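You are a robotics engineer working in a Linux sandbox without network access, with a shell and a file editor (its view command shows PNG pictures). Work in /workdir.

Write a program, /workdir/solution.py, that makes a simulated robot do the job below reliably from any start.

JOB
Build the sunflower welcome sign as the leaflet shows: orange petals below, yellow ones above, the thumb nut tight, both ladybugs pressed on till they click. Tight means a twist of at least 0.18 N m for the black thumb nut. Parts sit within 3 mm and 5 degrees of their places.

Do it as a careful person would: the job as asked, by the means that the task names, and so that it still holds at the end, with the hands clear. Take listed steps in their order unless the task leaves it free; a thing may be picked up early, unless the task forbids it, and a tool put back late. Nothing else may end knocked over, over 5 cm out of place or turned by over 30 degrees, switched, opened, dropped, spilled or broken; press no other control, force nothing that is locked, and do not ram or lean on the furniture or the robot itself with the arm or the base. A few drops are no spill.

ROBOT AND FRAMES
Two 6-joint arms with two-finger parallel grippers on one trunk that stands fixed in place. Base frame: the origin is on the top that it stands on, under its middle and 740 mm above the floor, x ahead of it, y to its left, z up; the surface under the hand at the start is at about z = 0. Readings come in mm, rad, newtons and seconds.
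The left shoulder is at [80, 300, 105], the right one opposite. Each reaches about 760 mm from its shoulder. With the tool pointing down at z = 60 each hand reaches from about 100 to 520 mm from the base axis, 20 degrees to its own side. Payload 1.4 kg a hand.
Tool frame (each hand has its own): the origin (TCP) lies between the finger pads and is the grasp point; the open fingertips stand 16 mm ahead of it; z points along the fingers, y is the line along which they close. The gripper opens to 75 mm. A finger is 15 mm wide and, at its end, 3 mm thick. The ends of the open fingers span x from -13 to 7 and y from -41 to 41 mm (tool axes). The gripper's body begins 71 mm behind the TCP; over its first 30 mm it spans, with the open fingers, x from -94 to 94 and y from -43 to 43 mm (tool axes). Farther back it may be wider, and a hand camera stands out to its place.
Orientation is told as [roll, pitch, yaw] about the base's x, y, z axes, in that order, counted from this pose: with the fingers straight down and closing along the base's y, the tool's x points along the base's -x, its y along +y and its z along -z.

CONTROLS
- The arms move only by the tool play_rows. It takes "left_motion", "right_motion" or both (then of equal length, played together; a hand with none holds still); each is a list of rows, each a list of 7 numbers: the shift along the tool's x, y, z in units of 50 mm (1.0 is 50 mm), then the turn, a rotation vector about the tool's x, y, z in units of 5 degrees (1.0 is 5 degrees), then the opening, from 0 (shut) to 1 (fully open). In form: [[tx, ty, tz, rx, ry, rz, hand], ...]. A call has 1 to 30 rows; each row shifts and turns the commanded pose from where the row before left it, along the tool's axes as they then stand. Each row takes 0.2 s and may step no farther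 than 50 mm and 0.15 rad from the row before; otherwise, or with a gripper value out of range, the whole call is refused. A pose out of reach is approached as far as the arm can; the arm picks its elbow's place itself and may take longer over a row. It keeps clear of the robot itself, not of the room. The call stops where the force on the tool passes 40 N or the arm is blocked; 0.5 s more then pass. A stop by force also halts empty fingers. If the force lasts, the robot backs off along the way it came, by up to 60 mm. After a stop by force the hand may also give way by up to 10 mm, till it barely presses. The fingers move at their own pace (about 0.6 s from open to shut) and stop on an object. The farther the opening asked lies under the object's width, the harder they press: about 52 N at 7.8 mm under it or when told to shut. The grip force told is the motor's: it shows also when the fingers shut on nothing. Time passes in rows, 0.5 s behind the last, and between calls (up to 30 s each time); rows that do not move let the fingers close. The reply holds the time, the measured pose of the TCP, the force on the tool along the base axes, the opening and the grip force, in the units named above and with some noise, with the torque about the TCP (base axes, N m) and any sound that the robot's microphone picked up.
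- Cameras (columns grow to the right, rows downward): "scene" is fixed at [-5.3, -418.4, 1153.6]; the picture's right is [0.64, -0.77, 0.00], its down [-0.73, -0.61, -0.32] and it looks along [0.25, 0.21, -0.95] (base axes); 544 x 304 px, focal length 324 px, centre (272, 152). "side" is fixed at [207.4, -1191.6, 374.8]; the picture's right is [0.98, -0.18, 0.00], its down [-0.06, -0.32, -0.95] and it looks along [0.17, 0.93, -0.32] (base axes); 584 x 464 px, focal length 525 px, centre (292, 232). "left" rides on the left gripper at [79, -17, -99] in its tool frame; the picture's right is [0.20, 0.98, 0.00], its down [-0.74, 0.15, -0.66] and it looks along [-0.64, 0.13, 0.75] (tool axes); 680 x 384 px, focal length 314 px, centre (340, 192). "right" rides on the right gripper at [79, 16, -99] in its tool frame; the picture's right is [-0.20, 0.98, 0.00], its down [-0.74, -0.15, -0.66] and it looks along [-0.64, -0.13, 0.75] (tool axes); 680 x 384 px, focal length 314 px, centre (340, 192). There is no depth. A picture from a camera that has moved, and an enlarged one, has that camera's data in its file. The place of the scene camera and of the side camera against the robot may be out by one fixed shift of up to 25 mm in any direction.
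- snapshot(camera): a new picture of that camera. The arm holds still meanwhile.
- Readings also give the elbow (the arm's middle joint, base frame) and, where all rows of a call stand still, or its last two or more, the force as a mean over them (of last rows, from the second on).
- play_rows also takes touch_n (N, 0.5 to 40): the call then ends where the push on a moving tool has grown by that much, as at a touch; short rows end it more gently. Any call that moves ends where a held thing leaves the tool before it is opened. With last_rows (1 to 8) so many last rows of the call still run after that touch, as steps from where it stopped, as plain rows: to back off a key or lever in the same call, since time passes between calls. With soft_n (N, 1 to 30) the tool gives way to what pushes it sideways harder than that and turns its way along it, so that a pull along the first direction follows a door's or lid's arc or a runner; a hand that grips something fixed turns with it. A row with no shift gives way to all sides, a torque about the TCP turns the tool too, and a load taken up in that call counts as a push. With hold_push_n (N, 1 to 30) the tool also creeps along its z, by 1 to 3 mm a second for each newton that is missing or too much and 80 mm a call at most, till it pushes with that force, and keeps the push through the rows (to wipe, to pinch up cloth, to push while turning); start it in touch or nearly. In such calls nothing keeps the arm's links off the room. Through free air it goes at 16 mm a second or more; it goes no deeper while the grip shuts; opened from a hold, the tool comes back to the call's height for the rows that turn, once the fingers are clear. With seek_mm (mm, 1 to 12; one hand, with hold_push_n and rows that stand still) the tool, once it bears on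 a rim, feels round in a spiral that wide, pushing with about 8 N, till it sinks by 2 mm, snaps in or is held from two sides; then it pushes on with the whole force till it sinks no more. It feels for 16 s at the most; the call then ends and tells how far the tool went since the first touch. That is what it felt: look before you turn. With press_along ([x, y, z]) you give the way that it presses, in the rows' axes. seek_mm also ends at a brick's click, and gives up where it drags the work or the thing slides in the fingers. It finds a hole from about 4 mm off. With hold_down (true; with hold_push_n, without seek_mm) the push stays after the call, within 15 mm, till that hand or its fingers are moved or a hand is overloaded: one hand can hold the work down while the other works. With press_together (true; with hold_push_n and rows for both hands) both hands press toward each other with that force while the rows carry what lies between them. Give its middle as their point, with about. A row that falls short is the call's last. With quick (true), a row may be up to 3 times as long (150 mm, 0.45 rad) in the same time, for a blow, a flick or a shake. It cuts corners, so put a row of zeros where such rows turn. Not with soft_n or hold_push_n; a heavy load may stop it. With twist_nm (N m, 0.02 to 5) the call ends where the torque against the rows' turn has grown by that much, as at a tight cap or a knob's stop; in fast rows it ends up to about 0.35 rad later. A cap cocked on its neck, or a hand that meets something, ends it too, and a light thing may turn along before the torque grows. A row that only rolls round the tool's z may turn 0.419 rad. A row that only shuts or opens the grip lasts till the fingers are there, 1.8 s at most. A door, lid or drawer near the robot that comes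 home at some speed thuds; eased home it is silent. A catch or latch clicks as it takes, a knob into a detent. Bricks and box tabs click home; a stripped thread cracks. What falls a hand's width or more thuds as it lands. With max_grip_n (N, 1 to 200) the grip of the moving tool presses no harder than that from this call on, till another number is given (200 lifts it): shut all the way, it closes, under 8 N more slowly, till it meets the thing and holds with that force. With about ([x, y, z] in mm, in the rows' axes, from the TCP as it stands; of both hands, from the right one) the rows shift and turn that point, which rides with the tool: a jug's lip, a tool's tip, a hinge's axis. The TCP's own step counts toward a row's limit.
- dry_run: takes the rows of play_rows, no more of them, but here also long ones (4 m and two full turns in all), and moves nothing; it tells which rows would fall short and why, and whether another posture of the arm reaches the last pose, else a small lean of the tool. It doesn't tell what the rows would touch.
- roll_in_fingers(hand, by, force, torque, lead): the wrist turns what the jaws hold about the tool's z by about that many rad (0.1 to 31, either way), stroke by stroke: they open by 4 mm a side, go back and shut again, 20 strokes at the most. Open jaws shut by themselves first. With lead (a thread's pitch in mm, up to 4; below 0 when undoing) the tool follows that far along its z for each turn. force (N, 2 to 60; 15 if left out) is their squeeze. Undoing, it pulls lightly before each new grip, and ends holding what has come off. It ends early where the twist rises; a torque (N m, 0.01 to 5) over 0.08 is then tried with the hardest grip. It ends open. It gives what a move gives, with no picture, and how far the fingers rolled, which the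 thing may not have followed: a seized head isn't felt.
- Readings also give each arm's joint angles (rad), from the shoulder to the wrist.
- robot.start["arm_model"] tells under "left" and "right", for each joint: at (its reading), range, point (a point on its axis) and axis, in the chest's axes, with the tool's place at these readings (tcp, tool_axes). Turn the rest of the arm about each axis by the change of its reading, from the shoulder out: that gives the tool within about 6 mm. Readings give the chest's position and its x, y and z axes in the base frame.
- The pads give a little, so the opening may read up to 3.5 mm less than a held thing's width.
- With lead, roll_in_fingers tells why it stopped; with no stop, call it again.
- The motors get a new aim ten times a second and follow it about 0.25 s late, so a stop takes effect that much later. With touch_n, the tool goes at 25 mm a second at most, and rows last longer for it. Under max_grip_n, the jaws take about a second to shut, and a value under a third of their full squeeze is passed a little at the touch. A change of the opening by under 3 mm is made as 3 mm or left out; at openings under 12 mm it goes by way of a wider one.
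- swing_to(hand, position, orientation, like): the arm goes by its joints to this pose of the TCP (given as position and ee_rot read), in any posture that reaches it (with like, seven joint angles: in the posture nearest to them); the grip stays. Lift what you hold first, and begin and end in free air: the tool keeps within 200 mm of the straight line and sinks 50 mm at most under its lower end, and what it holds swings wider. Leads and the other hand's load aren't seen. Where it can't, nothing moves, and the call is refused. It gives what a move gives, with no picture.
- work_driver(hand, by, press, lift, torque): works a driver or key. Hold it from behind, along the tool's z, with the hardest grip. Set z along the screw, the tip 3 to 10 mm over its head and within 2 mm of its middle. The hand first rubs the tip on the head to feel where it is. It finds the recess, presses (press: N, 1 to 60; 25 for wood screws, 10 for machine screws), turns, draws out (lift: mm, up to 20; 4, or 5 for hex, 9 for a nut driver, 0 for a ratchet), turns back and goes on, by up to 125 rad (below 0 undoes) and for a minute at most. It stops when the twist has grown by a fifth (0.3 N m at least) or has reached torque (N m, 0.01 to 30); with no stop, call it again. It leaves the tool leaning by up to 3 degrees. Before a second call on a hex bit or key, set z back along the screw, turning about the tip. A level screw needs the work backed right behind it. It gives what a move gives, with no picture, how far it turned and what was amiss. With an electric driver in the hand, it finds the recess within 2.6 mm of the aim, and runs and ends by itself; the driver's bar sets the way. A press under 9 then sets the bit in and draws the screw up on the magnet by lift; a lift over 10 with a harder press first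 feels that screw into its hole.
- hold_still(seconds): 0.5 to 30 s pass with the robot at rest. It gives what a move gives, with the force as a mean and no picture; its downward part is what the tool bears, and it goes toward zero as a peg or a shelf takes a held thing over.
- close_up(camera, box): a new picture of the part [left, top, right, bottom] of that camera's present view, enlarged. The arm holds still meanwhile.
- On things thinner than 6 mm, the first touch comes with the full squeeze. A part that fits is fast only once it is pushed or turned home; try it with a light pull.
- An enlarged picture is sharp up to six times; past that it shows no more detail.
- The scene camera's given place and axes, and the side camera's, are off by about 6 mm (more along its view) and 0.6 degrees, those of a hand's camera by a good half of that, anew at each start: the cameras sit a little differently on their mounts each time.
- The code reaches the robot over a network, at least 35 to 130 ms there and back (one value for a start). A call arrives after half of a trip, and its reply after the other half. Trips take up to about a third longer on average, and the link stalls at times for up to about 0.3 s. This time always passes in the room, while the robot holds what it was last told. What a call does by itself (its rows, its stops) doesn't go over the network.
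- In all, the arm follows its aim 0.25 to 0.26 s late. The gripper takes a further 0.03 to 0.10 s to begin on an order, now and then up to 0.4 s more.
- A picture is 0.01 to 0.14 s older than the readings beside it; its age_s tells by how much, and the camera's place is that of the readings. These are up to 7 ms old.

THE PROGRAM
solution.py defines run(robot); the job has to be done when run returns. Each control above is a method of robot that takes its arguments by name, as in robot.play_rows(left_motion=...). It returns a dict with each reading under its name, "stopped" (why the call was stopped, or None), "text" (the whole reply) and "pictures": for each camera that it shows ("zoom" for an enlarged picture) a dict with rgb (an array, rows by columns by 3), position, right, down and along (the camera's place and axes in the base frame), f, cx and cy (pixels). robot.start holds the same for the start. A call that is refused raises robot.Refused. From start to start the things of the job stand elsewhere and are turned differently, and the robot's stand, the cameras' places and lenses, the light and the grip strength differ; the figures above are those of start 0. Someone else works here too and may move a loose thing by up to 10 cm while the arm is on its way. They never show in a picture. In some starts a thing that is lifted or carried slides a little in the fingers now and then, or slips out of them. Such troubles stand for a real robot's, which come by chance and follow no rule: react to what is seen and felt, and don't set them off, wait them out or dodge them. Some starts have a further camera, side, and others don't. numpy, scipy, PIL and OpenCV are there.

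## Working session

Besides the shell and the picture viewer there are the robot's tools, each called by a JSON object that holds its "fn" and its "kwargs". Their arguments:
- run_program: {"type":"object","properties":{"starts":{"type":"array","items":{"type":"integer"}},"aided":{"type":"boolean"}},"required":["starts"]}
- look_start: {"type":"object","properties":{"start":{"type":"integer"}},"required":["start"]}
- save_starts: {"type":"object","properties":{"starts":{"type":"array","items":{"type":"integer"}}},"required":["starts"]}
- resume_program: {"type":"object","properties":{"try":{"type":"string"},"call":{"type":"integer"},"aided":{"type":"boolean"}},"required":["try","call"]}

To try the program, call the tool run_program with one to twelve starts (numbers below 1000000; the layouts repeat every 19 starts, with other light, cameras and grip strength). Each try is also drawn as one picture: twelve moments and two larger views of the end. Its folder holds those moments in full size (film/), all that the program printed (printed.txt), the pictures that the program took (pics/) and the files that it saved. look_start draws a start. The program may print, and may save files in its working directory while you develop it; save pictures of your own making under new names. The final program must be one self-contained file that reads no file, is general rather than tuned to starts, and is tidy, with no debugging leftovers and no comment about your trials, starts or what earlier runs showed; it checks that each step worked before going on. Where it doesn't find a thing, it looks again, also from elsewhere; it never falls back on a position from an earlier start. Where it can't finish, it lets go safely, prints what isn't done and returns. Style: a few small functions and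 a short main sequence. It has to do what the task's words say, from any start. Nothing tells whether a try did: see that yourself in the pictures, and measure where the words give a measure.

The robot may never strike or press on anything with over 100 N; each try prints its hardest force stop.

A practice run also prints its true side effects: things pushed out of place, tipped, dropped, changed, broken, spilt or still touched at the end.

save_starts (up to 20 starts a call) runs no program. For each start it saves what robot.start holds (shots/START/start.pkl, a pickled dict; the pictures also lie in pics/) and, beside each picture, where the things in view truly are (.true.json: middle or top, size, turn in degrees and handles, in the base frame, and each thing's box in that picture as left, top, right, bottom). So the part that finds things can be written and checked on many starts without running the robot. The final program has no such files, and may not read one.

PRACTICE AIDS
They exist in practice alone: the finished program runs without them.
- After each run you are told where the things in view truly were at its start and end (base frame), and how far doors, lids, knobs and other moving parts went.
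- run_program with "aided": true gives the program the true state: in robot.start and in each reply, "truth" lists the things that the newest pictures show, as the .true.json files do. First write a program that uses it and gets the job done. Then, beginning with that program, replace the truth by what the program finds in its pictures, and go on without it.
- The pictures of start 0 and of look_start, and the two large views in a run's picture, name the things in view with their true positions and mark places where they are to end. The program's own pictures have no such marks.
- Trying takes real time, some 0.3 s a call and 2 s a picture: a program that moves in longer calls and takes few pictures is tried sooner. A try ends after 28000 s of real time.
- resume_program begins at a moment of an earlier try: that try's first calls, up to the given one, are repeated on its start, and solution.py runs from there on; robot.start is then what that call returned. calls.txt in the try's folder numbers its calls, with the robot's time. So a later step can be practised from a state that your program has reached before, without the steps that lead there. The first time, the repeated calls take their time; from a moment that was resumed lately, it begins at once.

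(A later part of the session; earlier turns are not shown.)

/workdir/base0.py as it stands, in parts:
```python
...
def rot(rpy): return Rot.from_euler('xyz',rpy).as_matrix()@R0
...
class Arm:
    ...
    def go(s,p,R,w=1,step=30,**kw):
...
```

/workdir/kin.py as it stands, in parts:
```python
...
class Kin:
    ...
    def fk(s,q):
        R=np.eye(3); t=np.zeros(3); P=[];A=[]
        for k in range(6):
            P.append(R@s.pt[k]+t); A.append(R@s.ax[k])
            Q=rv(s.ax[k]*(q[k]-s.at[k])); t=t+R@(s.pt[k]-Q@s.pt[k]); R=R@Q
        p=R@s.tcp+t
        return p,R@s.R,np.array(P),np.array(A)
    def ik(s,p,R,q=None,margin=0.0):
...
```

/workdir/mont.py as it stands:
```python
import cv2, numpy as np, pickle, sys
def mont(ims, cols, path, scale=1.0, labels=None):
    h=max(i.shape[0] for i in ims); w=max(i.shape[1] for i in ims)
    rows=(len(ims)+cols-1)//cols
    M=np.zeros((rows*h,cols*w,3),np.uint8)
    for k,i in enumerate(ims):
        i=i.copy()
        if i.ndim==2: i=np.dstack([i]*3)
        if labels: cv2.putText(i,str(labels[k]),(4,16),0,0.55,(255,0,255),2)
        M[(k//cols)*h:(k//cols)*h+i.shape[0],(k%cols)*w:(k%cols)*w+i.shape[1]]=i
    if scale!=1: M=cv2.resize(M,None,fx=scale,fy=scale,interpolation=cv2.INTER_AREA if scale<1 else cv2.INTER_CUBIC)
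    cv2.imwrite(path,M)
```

View /workdir/tmp/a.png

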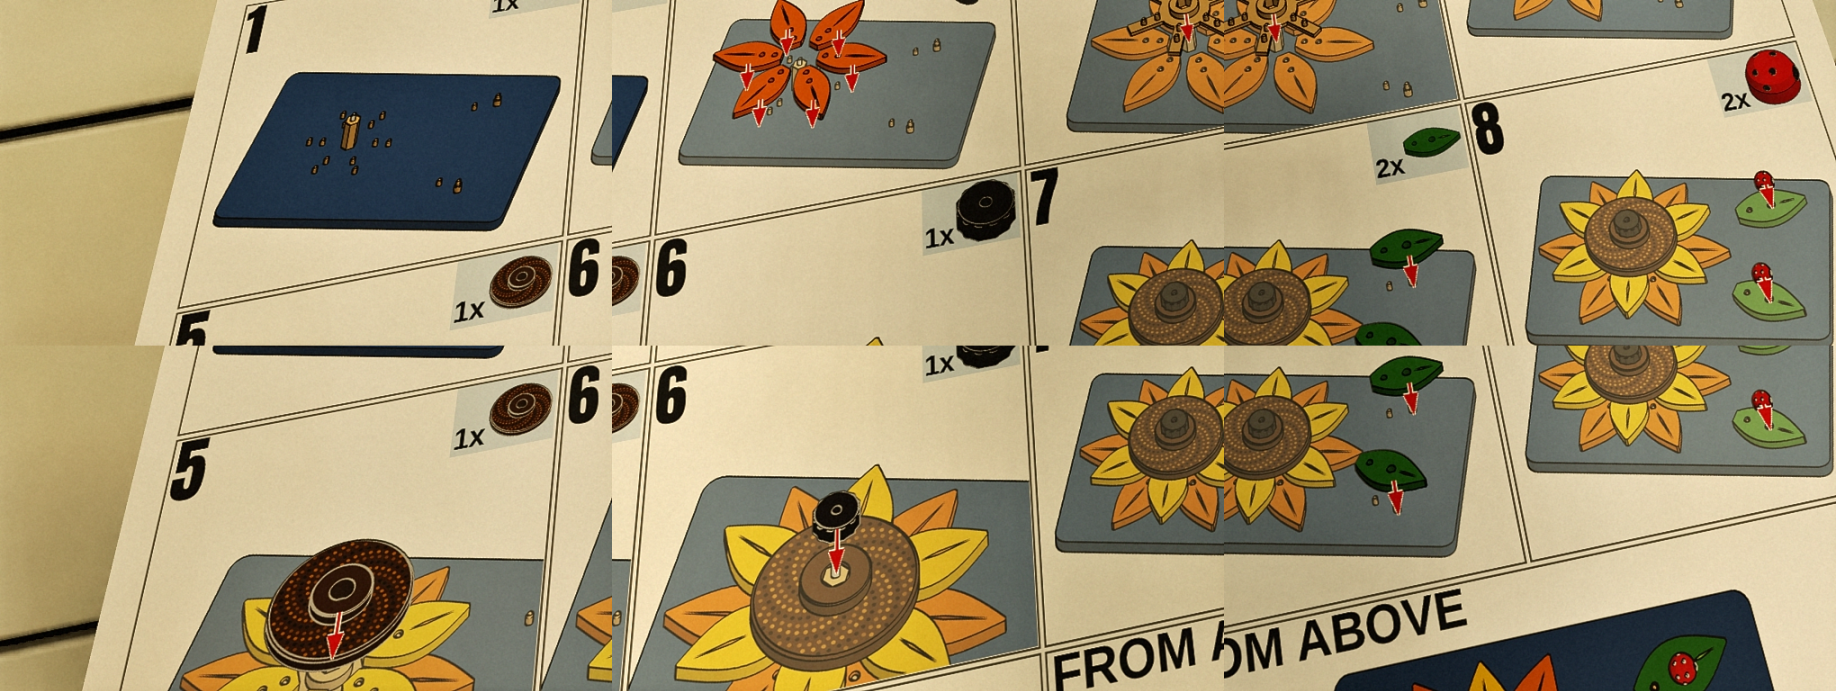

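View /workdir/tmp/b.png

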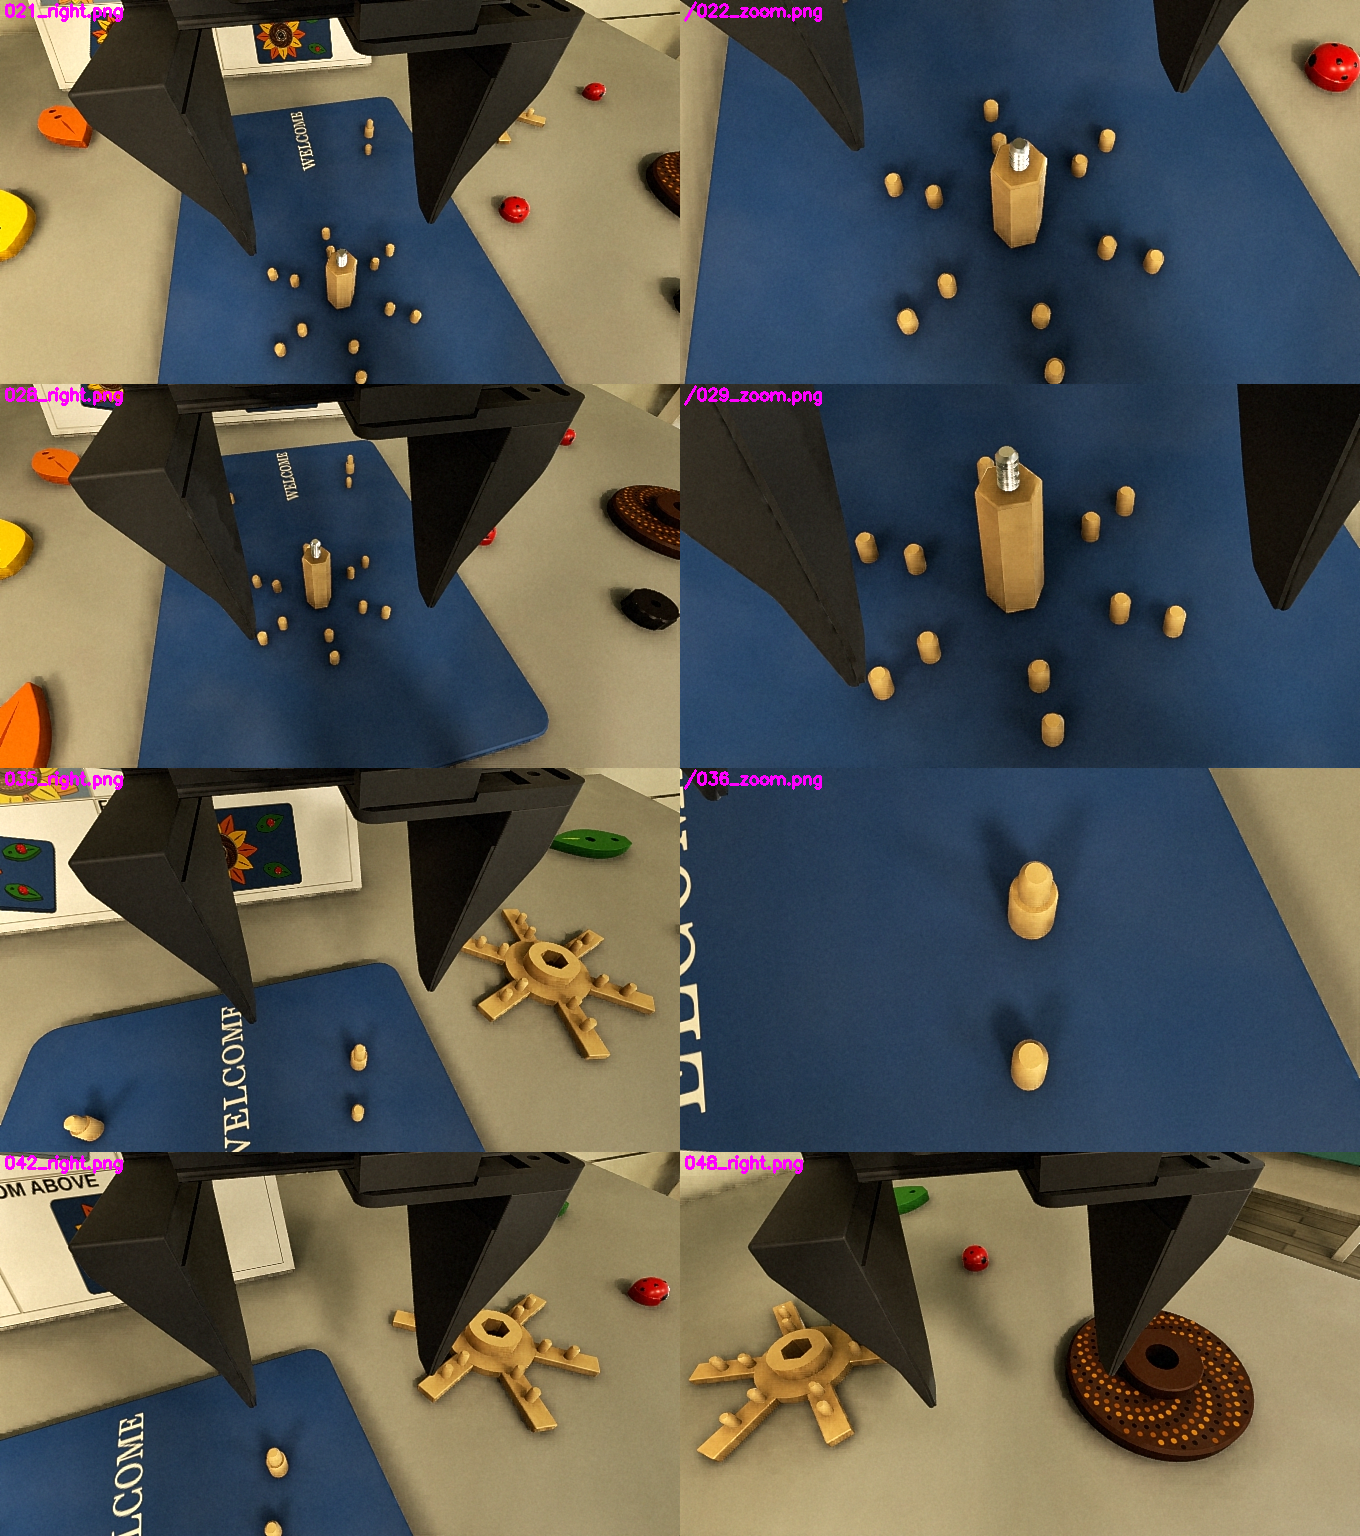

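View /workdir/tmp/c.png

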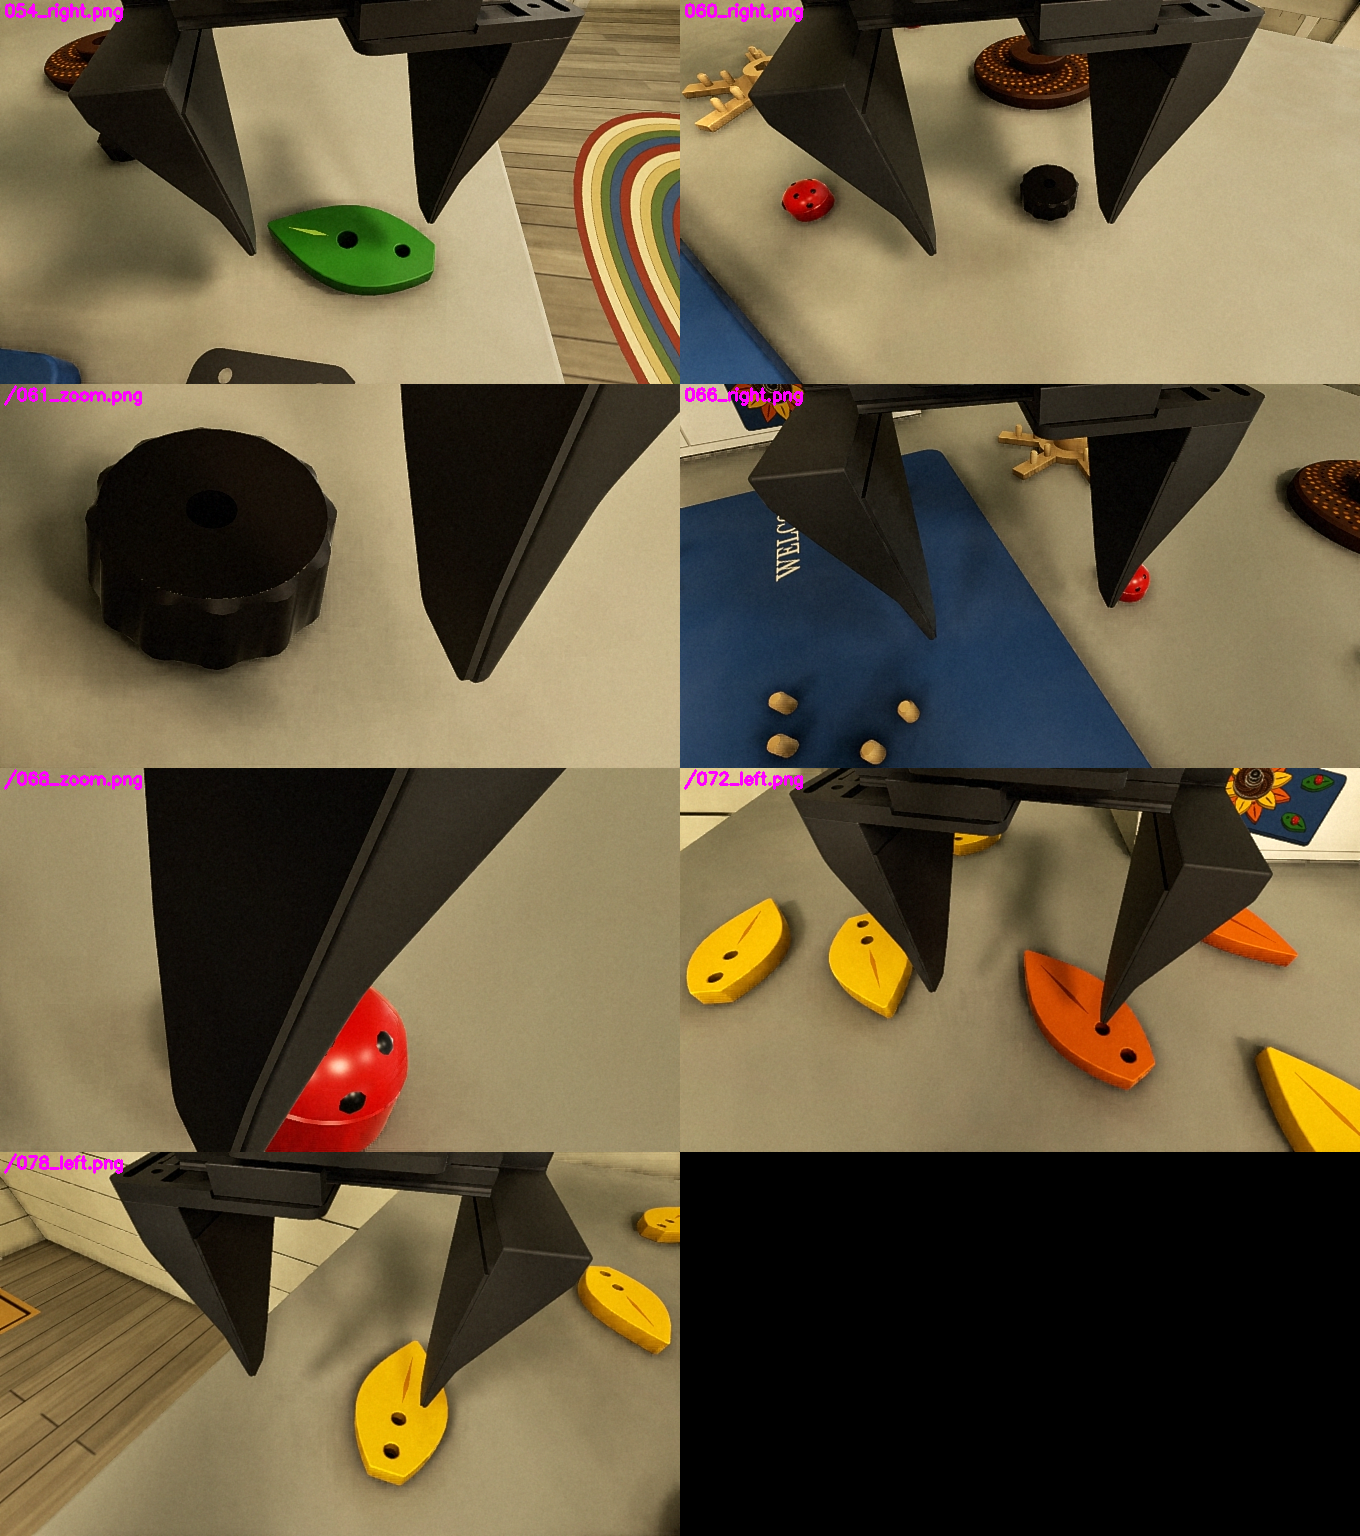

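```bash
cd /workdir; (sed -n '1,/^if __name__/p' kin.py | head -n -1; sed -n '/^class Arm/,$p' base0.py) > base1.py; cat base1.py > solution.py; cat >> solution.py <<'E'
def run(robot):
    a=Arm(robot,'right'); k=Kin(robot.start['arm_model']['right'],np.array(robot.start['chest position']))
    log=[]
    def rec(tag,r): log.append(dict(tag=tag,cp=a.p.copy(),cR=a.R.copy(),r={x:y for x,y in r.items() if x not in('pictures',)}))
    p0=np.array([330.,-250,110]); R=rot([0,0,0.3])
    rec('go',a.go(p0,R)); rec('still',a.go(a.p,a.R)); rec('still',robot.hold_still(seconds=2)); rec('still',robot.hold_still(seconds=5))
    q0,_=k.ik(p0,R)
    for j in range(6):
        for d in [0.005,0.01,0.015,0.02,0.03,0.04,0.035,0.03,0.025,0.02,0.01,0,-0.01,-0.02,-0.03,-0.04,-0.03,-0.02,-0.01,0]:
            q=q0.copy(); q[j]+=d*(1 if j<3 else 2); p,Rq,_,_=k.fk(q)
            rec(f'j{j}',a.go(p,Rq))
        rec(f'j{j}s',robot.hold_still(seconds=1))
    rng=np.random.default_rng(0)
    for i in range(30):
        while True:
            yaw=rng.uniform(-1.7,1.7); c=np.array([250,-262,0])+rng.uniform(-1,1,3)*[70,70,0]+[0,0,rng.uniform(105,150)]
            R=rot([rng.uniform(-.12,.12),rng.uniform(-.2,.1),yaw])
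            if k.ik(c,R,margin=0.05)[1]<0.5: break
        rec('go',a.go(c,R)); rec('still',a.go(a.p,a.R))
        r=robot.snapshot(camera='right'); log[-1]['pic']=r['pictures']['right']
    pickle.dump(log,open('log.pkl','wb'))
E
```

```text
(no output)
```

{"fn": "run_program", "kwargs": {"starts": [0]}}

```text
start 0: the program ran to its end; ended at 217 s after 220 calls; force stops 0; side effects: none; picture: runs/006_start0/film.png
truly, at the start (base frame, mm): blue sign board middle [312.0, -262.0, 39.0], turned 2.0 degrees; orange petal middle [258.0, 19.0, 6.0], turned 0.0 degrees; orange petal middle [258.0, 82.0, 6.0], turned 1.0 degrees; orange petal middle [323.0, 195.0, 6.0], turned 144.0 degrees; orange petal middle [188.0, -70.0, 6.0], turned -1.0 degrees; orange petal middle [516.0, 3.0, 6.0], turned -141.0 degrees; orange petal middle [445.0, 115.0, 6.0], turned 34.0 degrees; star plate middle [469.0, -490.0, 8.0], turned -100.0 degrees; yellow petal middle [329.0, 340.0, 6.0], turned 11.0 degrees; yellow petal middle [194.0, 260.0, 6.0], turned 157.0 degrees; yellow petal middle [382.0, 10.0, 6.0], turned 23.0 degrees; yellow petal middle [479.0, 233.0, 6.0], turned -154.0 degrees; yellow petal middle [493.0, 315.0, 6.0], turned 6.0 degrees; yellow petal middle [651.0, 183.0, 6.0], turned -28.0 degrees; brown seed disc middle [290.0, -636.0, 11.0], turned -89.0 degrees; green wooden leaf middle [37.0, -456.0, 6.0], turned -6.0 degrees
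truly, at the end (base frame, mm): blue sign board middle [312.0, -262.0, 39.0], turned 2.0 degrees; orange petal middle [258.0, 19.0, 6.0], turned 0.0 degrees; orange petal middle [258.0, 82.0, 6.0], turned 1.0 degrees; orange petal middle [323.0, 195.0, 6.0], turned 144.0 degrees; orange petal middle [188.0, -70.0, 6.0], turned -1.0 degrees; orange petal middle [516.0, 3.0, 6.0], turned -141.0 degrees; orange petal middle [445.0, 115.0, 6.0], turned 34.0 degrees; star plate middle [469.0, -490.0, 8.0], turned -100.0 degrees; yellow petal middle [329.0, 340.0, 6.0], turned 11.0 degrees; yellow petal middle [194.0, 260.0, 6.0], turned 157.0 degrees; yellow petal middle [382.0, 10.0, 6.0], turned 23.0 degrees; yellow petal middle [479.0, 233.0, 6.0], turned -154.0 degrees; yellow petal middle [493.0, 315.0, 6.0], turned 6.0 degrees; yellow petal middle [651.0, 183.0, 6.0], turned -28.0 degrees; brown seed disc middle [290.0, -636.0, 11.0], turned -89.0 degrees; green wooden leaf middle [37.0, -456.0, 6.0], turned -6.0 degrees
```

```bash
cd /workdir; ls runs/006_start0; python3 -c "import matplotlib; print(matplotlib.__version__)"; cat > an1.py <<'E'
from kin import *
np.set_printoptions(precision=1,suppress=True,linewidth=200)
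S=pickle.load(open('shots/0/start.pkl','rb'))
k=Kin(S['arm_model']['right'],np.array(S['chest position']))
L=pickle.load(open('runs/006_start0/log.pkl','rb'))
q0=k.ik(L[0]['cp'],L[0]['cR'])[0]
for e in L[:130]:
    qc=k.ik(e['cp'],e['cR'])[0]; q=np.array(e['r']['right_joint angles'])[k.i]
    if e['tag'][0]=='j' and len(e['tag'])==2:
        j=int(e['tag'][1]); print(f"{e['tag']}:{1000*(qc-q0)[j]:.0f}>{1000*(q-q0)[j]:.0f}",end=' ')
    else: print('\n',e['tag'],1000*(qc-q0),1000*(q-q0),np.array(e['r']['right_position'])-e['cp'],k.fk(q)[0]-e['r']['right_position'],e['r']['right_force'])
for e in L[130:150]:
    qc=k.ik(e['cp'],e['cR'])[0]; q=np.array(e['r']['right_joint angles'])[k.i]
    print(e['tag'],1000*(q-qc),np.array(e['r']['right_position'])-e['cp'],k.fk(q)[0]-e['r']['right_position'],e['r']['right_force'])
E
python3 an1.py
```

```text
calls.txt
film
film.png
log.pkl
pics
printed.txt
solution.py

 go [0. 0. 0. 0. 0. 0.] [-11.3  10.3  -2.4  20.3 -15.7  14.7] [-4.1  0.1 -1.5] [-0.2 -0.8  0.3] [1.5, 0.7, 0.1]

 still [0. 0. 0. 0. 0. 0.] [ -9.3  10.3  -0.4   3.3 -13.7   7.7] [-0.9  0.3 -2.5] [ 0.2 -0.4  0.1] [1.6, 0.4, 0.9]

 still [0. 0. 0. 0. 0. 0.] [ -9.3  10.3  -0.4   3.3 -13.7   7.7] [-1.1  0.3 -2.6] [ 0.4 -0.4  0.2] [3.0, 0.6, 0.1]

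 still [0. 0. 0. 0. 0. 0.] [ -9.3   9.3   1.6   3.3 -13.7   7.7] [-1.4  0.2 -2.7] [ 0.2 -0.4  0.1] [1.3, 0.6, 0.2]
j0:5>-7 j0:10>-0 j0:15>3 j0:20>10 j0:30>19 j0:40>28 j0:35>28 j0:30>26 j0:25>24 j0:20>23 j0:10>16 j0:0>7 j0:-10>-4 j0:-20>-16 j0:-30>-26 j0:-40>-30 j0:-30>-30 j0:-20>-24 j0:-10>-17 j0:0>-12 
 j0s [ 0. -0.  0. -0. -0.  0.] [-12.3   7.3   1.6   3.3 -13.7   4.7] [-1.2 -1.  -2.4] [ 0.1 -0.1  0.3] [1.0, -0.6, 0.4]
j1:5>9 j1:10>9 j1:15>9 j1:20>9 j1:30>9 j1:40>19 j1:35>19 j1:30>19 j1:25>19 j1:20>19 j1:10>17 j1:-0>17 j1:-10>9 j1:-20>2 j1:-30>-7 j1:-40>-17 j1:-30>-17 j1:-20>-17 j1:-10>-17 j1:-0>-16 
 j1s [ 0. -0.  0. -0. -0.  0.] [ -4.3 -15.7   1.6   3.3 -10.7   4.7] [-1.4  0.7  3.7] [-0.1 -0.2  0. ] [-0.3, -0.4, 0.1]
j2:5>2 j2:10>4 j2:15>4 j2:20>5 j2:30>11 j2:40>25 j2:35>25 j2:30>25 j2:25>25 j2:20>25 j2:10>25 j2:0>23 j2:-10>7 j2:-20>2 j2:-30>-9 j2:-40>-17 j2:-30>-17 j2:-20>-15 j2:-10>-15 j2:0>-14 
 j2s [ 0. -0.  0. -0. -0.  0.] [ -2.3 -13.7  -9.4   1.3  -8.7   4.7] [1.6 1.6 5.6] [ 0.1 -0.2 -0.1] [0.2, -1.1, 1.4]
j3:10>3 j3:20>5 j3:30>13 j3:40>22 j3:60>41 j3:80>60 j3:70>62 j3:60>60 j3:50>59 j3:40>50 j3:20>31 j3:-0>15 j3:-20>-2 j3:-40>-22 j3:-60>-39 j3:-80>-62 j3:-60>-62 j3:-40>-53 j3:-20>-39 j3:-0>-15 
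 j3s [ 0. -0.  0. -0. -0.  0.] [ -2.3  -9.7  -2.4 -12.7  -8.7   2.7] [3.3 1.6 2.5] [ 0.   0.  -0.1] [-0.9, 1.1, -0.5]
j4:10>-9 j4:20>0 j4:30>14 j4:40>22 j4:60>38 j4:80>61 j4:70>64 j4:60>63 j4:50>61 j4:40>57 j4:20>42 j4:-0>22 j4:-20>-2 j4:-40>-18 j4:-60>-37 j4:-80>-58 j4:-60>-58 j4:-40>-54 j4:-20>-40 j4:-0>-21 
 j4s [ 0. -0.  0. -0. -0.  0.] [ -2.3  -9.7  -0.4  -7.7 -15.7   2.7] [1.3 2.8 2. ] [ 0.1 -0.4  0.2] [-0.6, -0.3, 0.0]
j5:10>3 j5:20>5 j5:30>12 j5:40>22 j5:60>43 j5:80>63 j5:70>66 j5:60>66 j5:50>64 j5:40>57 j5:20>36 j5:0>17 j5:-20>-4 j5:-40>-25 j5:-60>-42 j5:-80>-65 j5:-60>-68 j5:-40>-60 j5:-20>-39 j5:0>-18 
 j5s [ 0. -0.  0. -0. -0.  0.] [ -0.3  -8.7  -0.4  -7.7 -11.7 -12.3] [1.4 1.4 1.7] [0.2 0.3 0.2] [-0.6, 0.8, -1.4]
go [  7.9   8.8 -14.9 -19.7  21.1  43.2] [ 7.3 -1.4  1.2] [-0.   0.   0.1] [0.8, 0.0, 1.1]
still [  7.9   8.8 -14.9 -12.7  16.1  17.2] [ 6.2 -1.2  1.3] [-0.  -0.2  0.2] [1.2, 0.3, 1.3]
go [ -8.2 -18.2  -7.6  24.8  15.5 -24.7] [-1.2 -5.9  5.4] [ 0.1 -0.5  0. ] [0.6, 0.5, 1.6]
still [ -6.2 -18.2  -7.6  10.8  15.5 -17.7] [ 1.5 -4.4  5.1] [ 0.1 -0.   0.3] [-0.2, -1.0, 0.8]
go [ -3.2  -4.7 -10.6 -16.  -27.3 -30. ] [4.2 6.2 3.5] [-0.2 -0.3 -0. ] [0.6, 0.3, 1.1]
still [ -1.2  -4.7  -7.6 -14.  -10.3  -7. ] [3.7 4.  2.7] [-0.1 -0.1  0. ] [0.6, 0.0, 1.3]
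go [  9.  -10.   13.6  -7.8  19.  -26.5] [-2.8 -1.3 -2.9] [-0.4 -0.2  0. ] [-0.2, 0.7, -0.6]
still [  8.  -11.   13.6  -7.8  19.  -12.5] [-2.4 -1.2 -2.8] [-0.1 -0.3  0.2] [-1.0, 0.0, -1.1]
go [ -6.8  -8.7   6.9  -7.4 -12.9  37.4] [-1.1  1.9  0. ] [-0.1  0.   0.1] [-1.2, -1.0, -0.2]
still [ -6.8  -8.7   6.9  -7.4 -10.9  11.4] [-0.3  0.7 -0.1] [-0.2 -0.   0.1] [0.1, -1.2, -0.2]
go [ -1.8  15.6 -16.8 -10.1 -12.6 -41.3] [5.2 3.  1.3] [-0.4 -0.5  0.1] [1.8, -0.8, 1.0]
still [ -1.8  11.6 -13.8 -10.1 -10.6 -13.3] [4.8 3.2 1.1] [ 0.1 -0.3  0.3] [1.5, 1.1, 1.0]
go [ 10.    5.  -14.6  16.7  23.3  46. ] [-0.8  0.1  2.8] [-0.1 -0.4  0.2] [1.6, 1.0, 0.9]
still [  9.    5.  -14.6  16.7  16.3  12. ] [-0.3 -0.7  2.9] [-0.3 -0.   0.1] [1.6, 1.1, 1.1]
go [ 10.7 -13.9  23.6   7.2  17.9  45.2] [-9.4 -0.2 -3.1] [-0.  -0.2  0.3] [-1.0, 0.2, -1.5]
still [ 10.7 -13.9  23.6   7.2  17.9  19.2] [-7.9 -0.6 -2.8] [-0.5 -0.3 -0. ] [-1.2, 0.6, -1.2]
go [  9.9 -13.3  17.5 -12.5 -17.  -37. ] [-1.6  3.5 -1.5] [-0.2 -0.1 -0.1] [-2.2, 0.3, -1.2]
still [  9.9 -13.3  15.5  -7.5 -12.  -12. ] [-2.5  3.6 -1.3] [0.1 0.1 0.2] [-1.9, -0.4, -1.3]
go [  3.9  11.1 -22.8 -10.4  17.1  21.5] [8.  2.  4.2] [-0.3 -0.2 -0.3] [0.8, 0.4, 0.8]
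still [  3.9  11.1 -22.8  -3.4  17.1  21.5] [6.1 1.4 4. ] [-0.  -0.2 -0.1] [1.6, 0.1, 1.6]Traceback (most recent call last):
  File "<string>", line 1, in <module>
    import matplotlib; print(matplotlib.__version__)
    ^^^^^^^^^^^^^^^^^
ModuleNotFoundError: No module named 'matplotlib'
```

```bash
cd /workdir; cat > dev.py <<'E'
import cv2, json, numpy as np, pickle, glob
from mont import mont
np.set_printoptions(precision=2,suppress=True,linewidth=200)
def load(f):
    f=f.replace('.png',''); p=json.load(open(f+'.json')); p={k:(np.array(v) if isinstance(v,list) else v) for k,v in p.items()}
    p['rgb']=cv2.imread(f+'.png')[...,::-1].copy(); return p
def proj(pic,P):
    d=np.array(P,float)-pic['position']; z=d@pic['along']
    return np.stack([pic['cx']+pic['f']*(d@pic['right'])/z, pic['cy']+pic['f']*(d@pic['down'])/z],-1)
def ortho(pic,c,z,half,res,yaw=0):
    n=int(2*half/res); g=(np.arange(n)-n/2)*res; X,Y=np.meshgrid(g,-g); cs,sn=np.cos(yaw),np.sin(yaw)
    P=np.dstack([c[0]+cs*X-sn*Y,c[1]+sn*X+cs*Y,X*0+z]); u=(proj(pic,P)-0.5).astype(np.float32)
    im=cv2.remap(pic['rgb'][...,::-1].copy(),u[...,0],u[...,1],cv2.INTER_CUBIC)
    return im
def grid(im,res,step=10):
    im=im.copy(); n=im.shape[0]
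    for k in range(-50,51):
        x=int(round(n/2+k*step/res))
        if 0<=x<n:
            for a in ((slice(None),x),(x,slice(None))): im[a]=im[a]*0.7+(0.3*255 if k%5 else np.array([0,0,76]))
    return im
E
python3 -c "
from dev import *
d='runs/005_start0/pics/'
mont([grid(ortho(load(d+'021_right'),(312,-262),15,200,0.5,0.035),0.5),grid(ortho(load(d+'028_right'),(312,-262),15,200,0.5,0.035),0.5)],2,'tmp/a.png')
"
```

```text
(no output)
```

View /workdir/tmp/a.png

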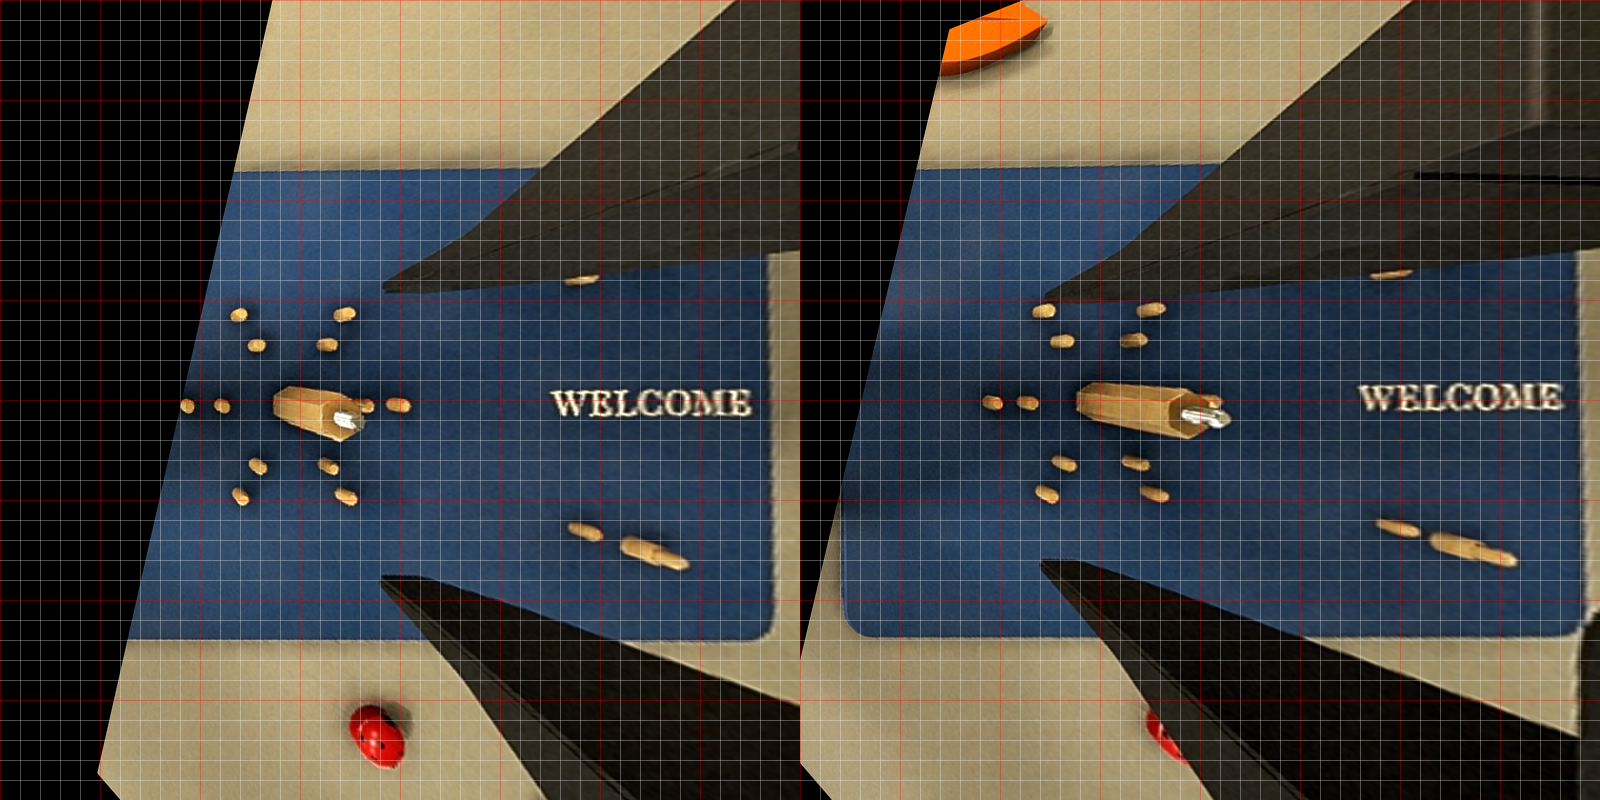

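```bash
cd /workdir; python3 -c "
from dev import *
S=[pickle.load(open(f'shots/{i}/start.pkl','rb')) for i in range(19)]
mont([S[i]['pictures'][h]['rgb'][::-1,::-1,::-1] for i in (1,2,3,5,7,8,10,13,15,17) for h in ('left','right')],4,'tmp/a.png',0.65)
"
```

```text
(no output)
```

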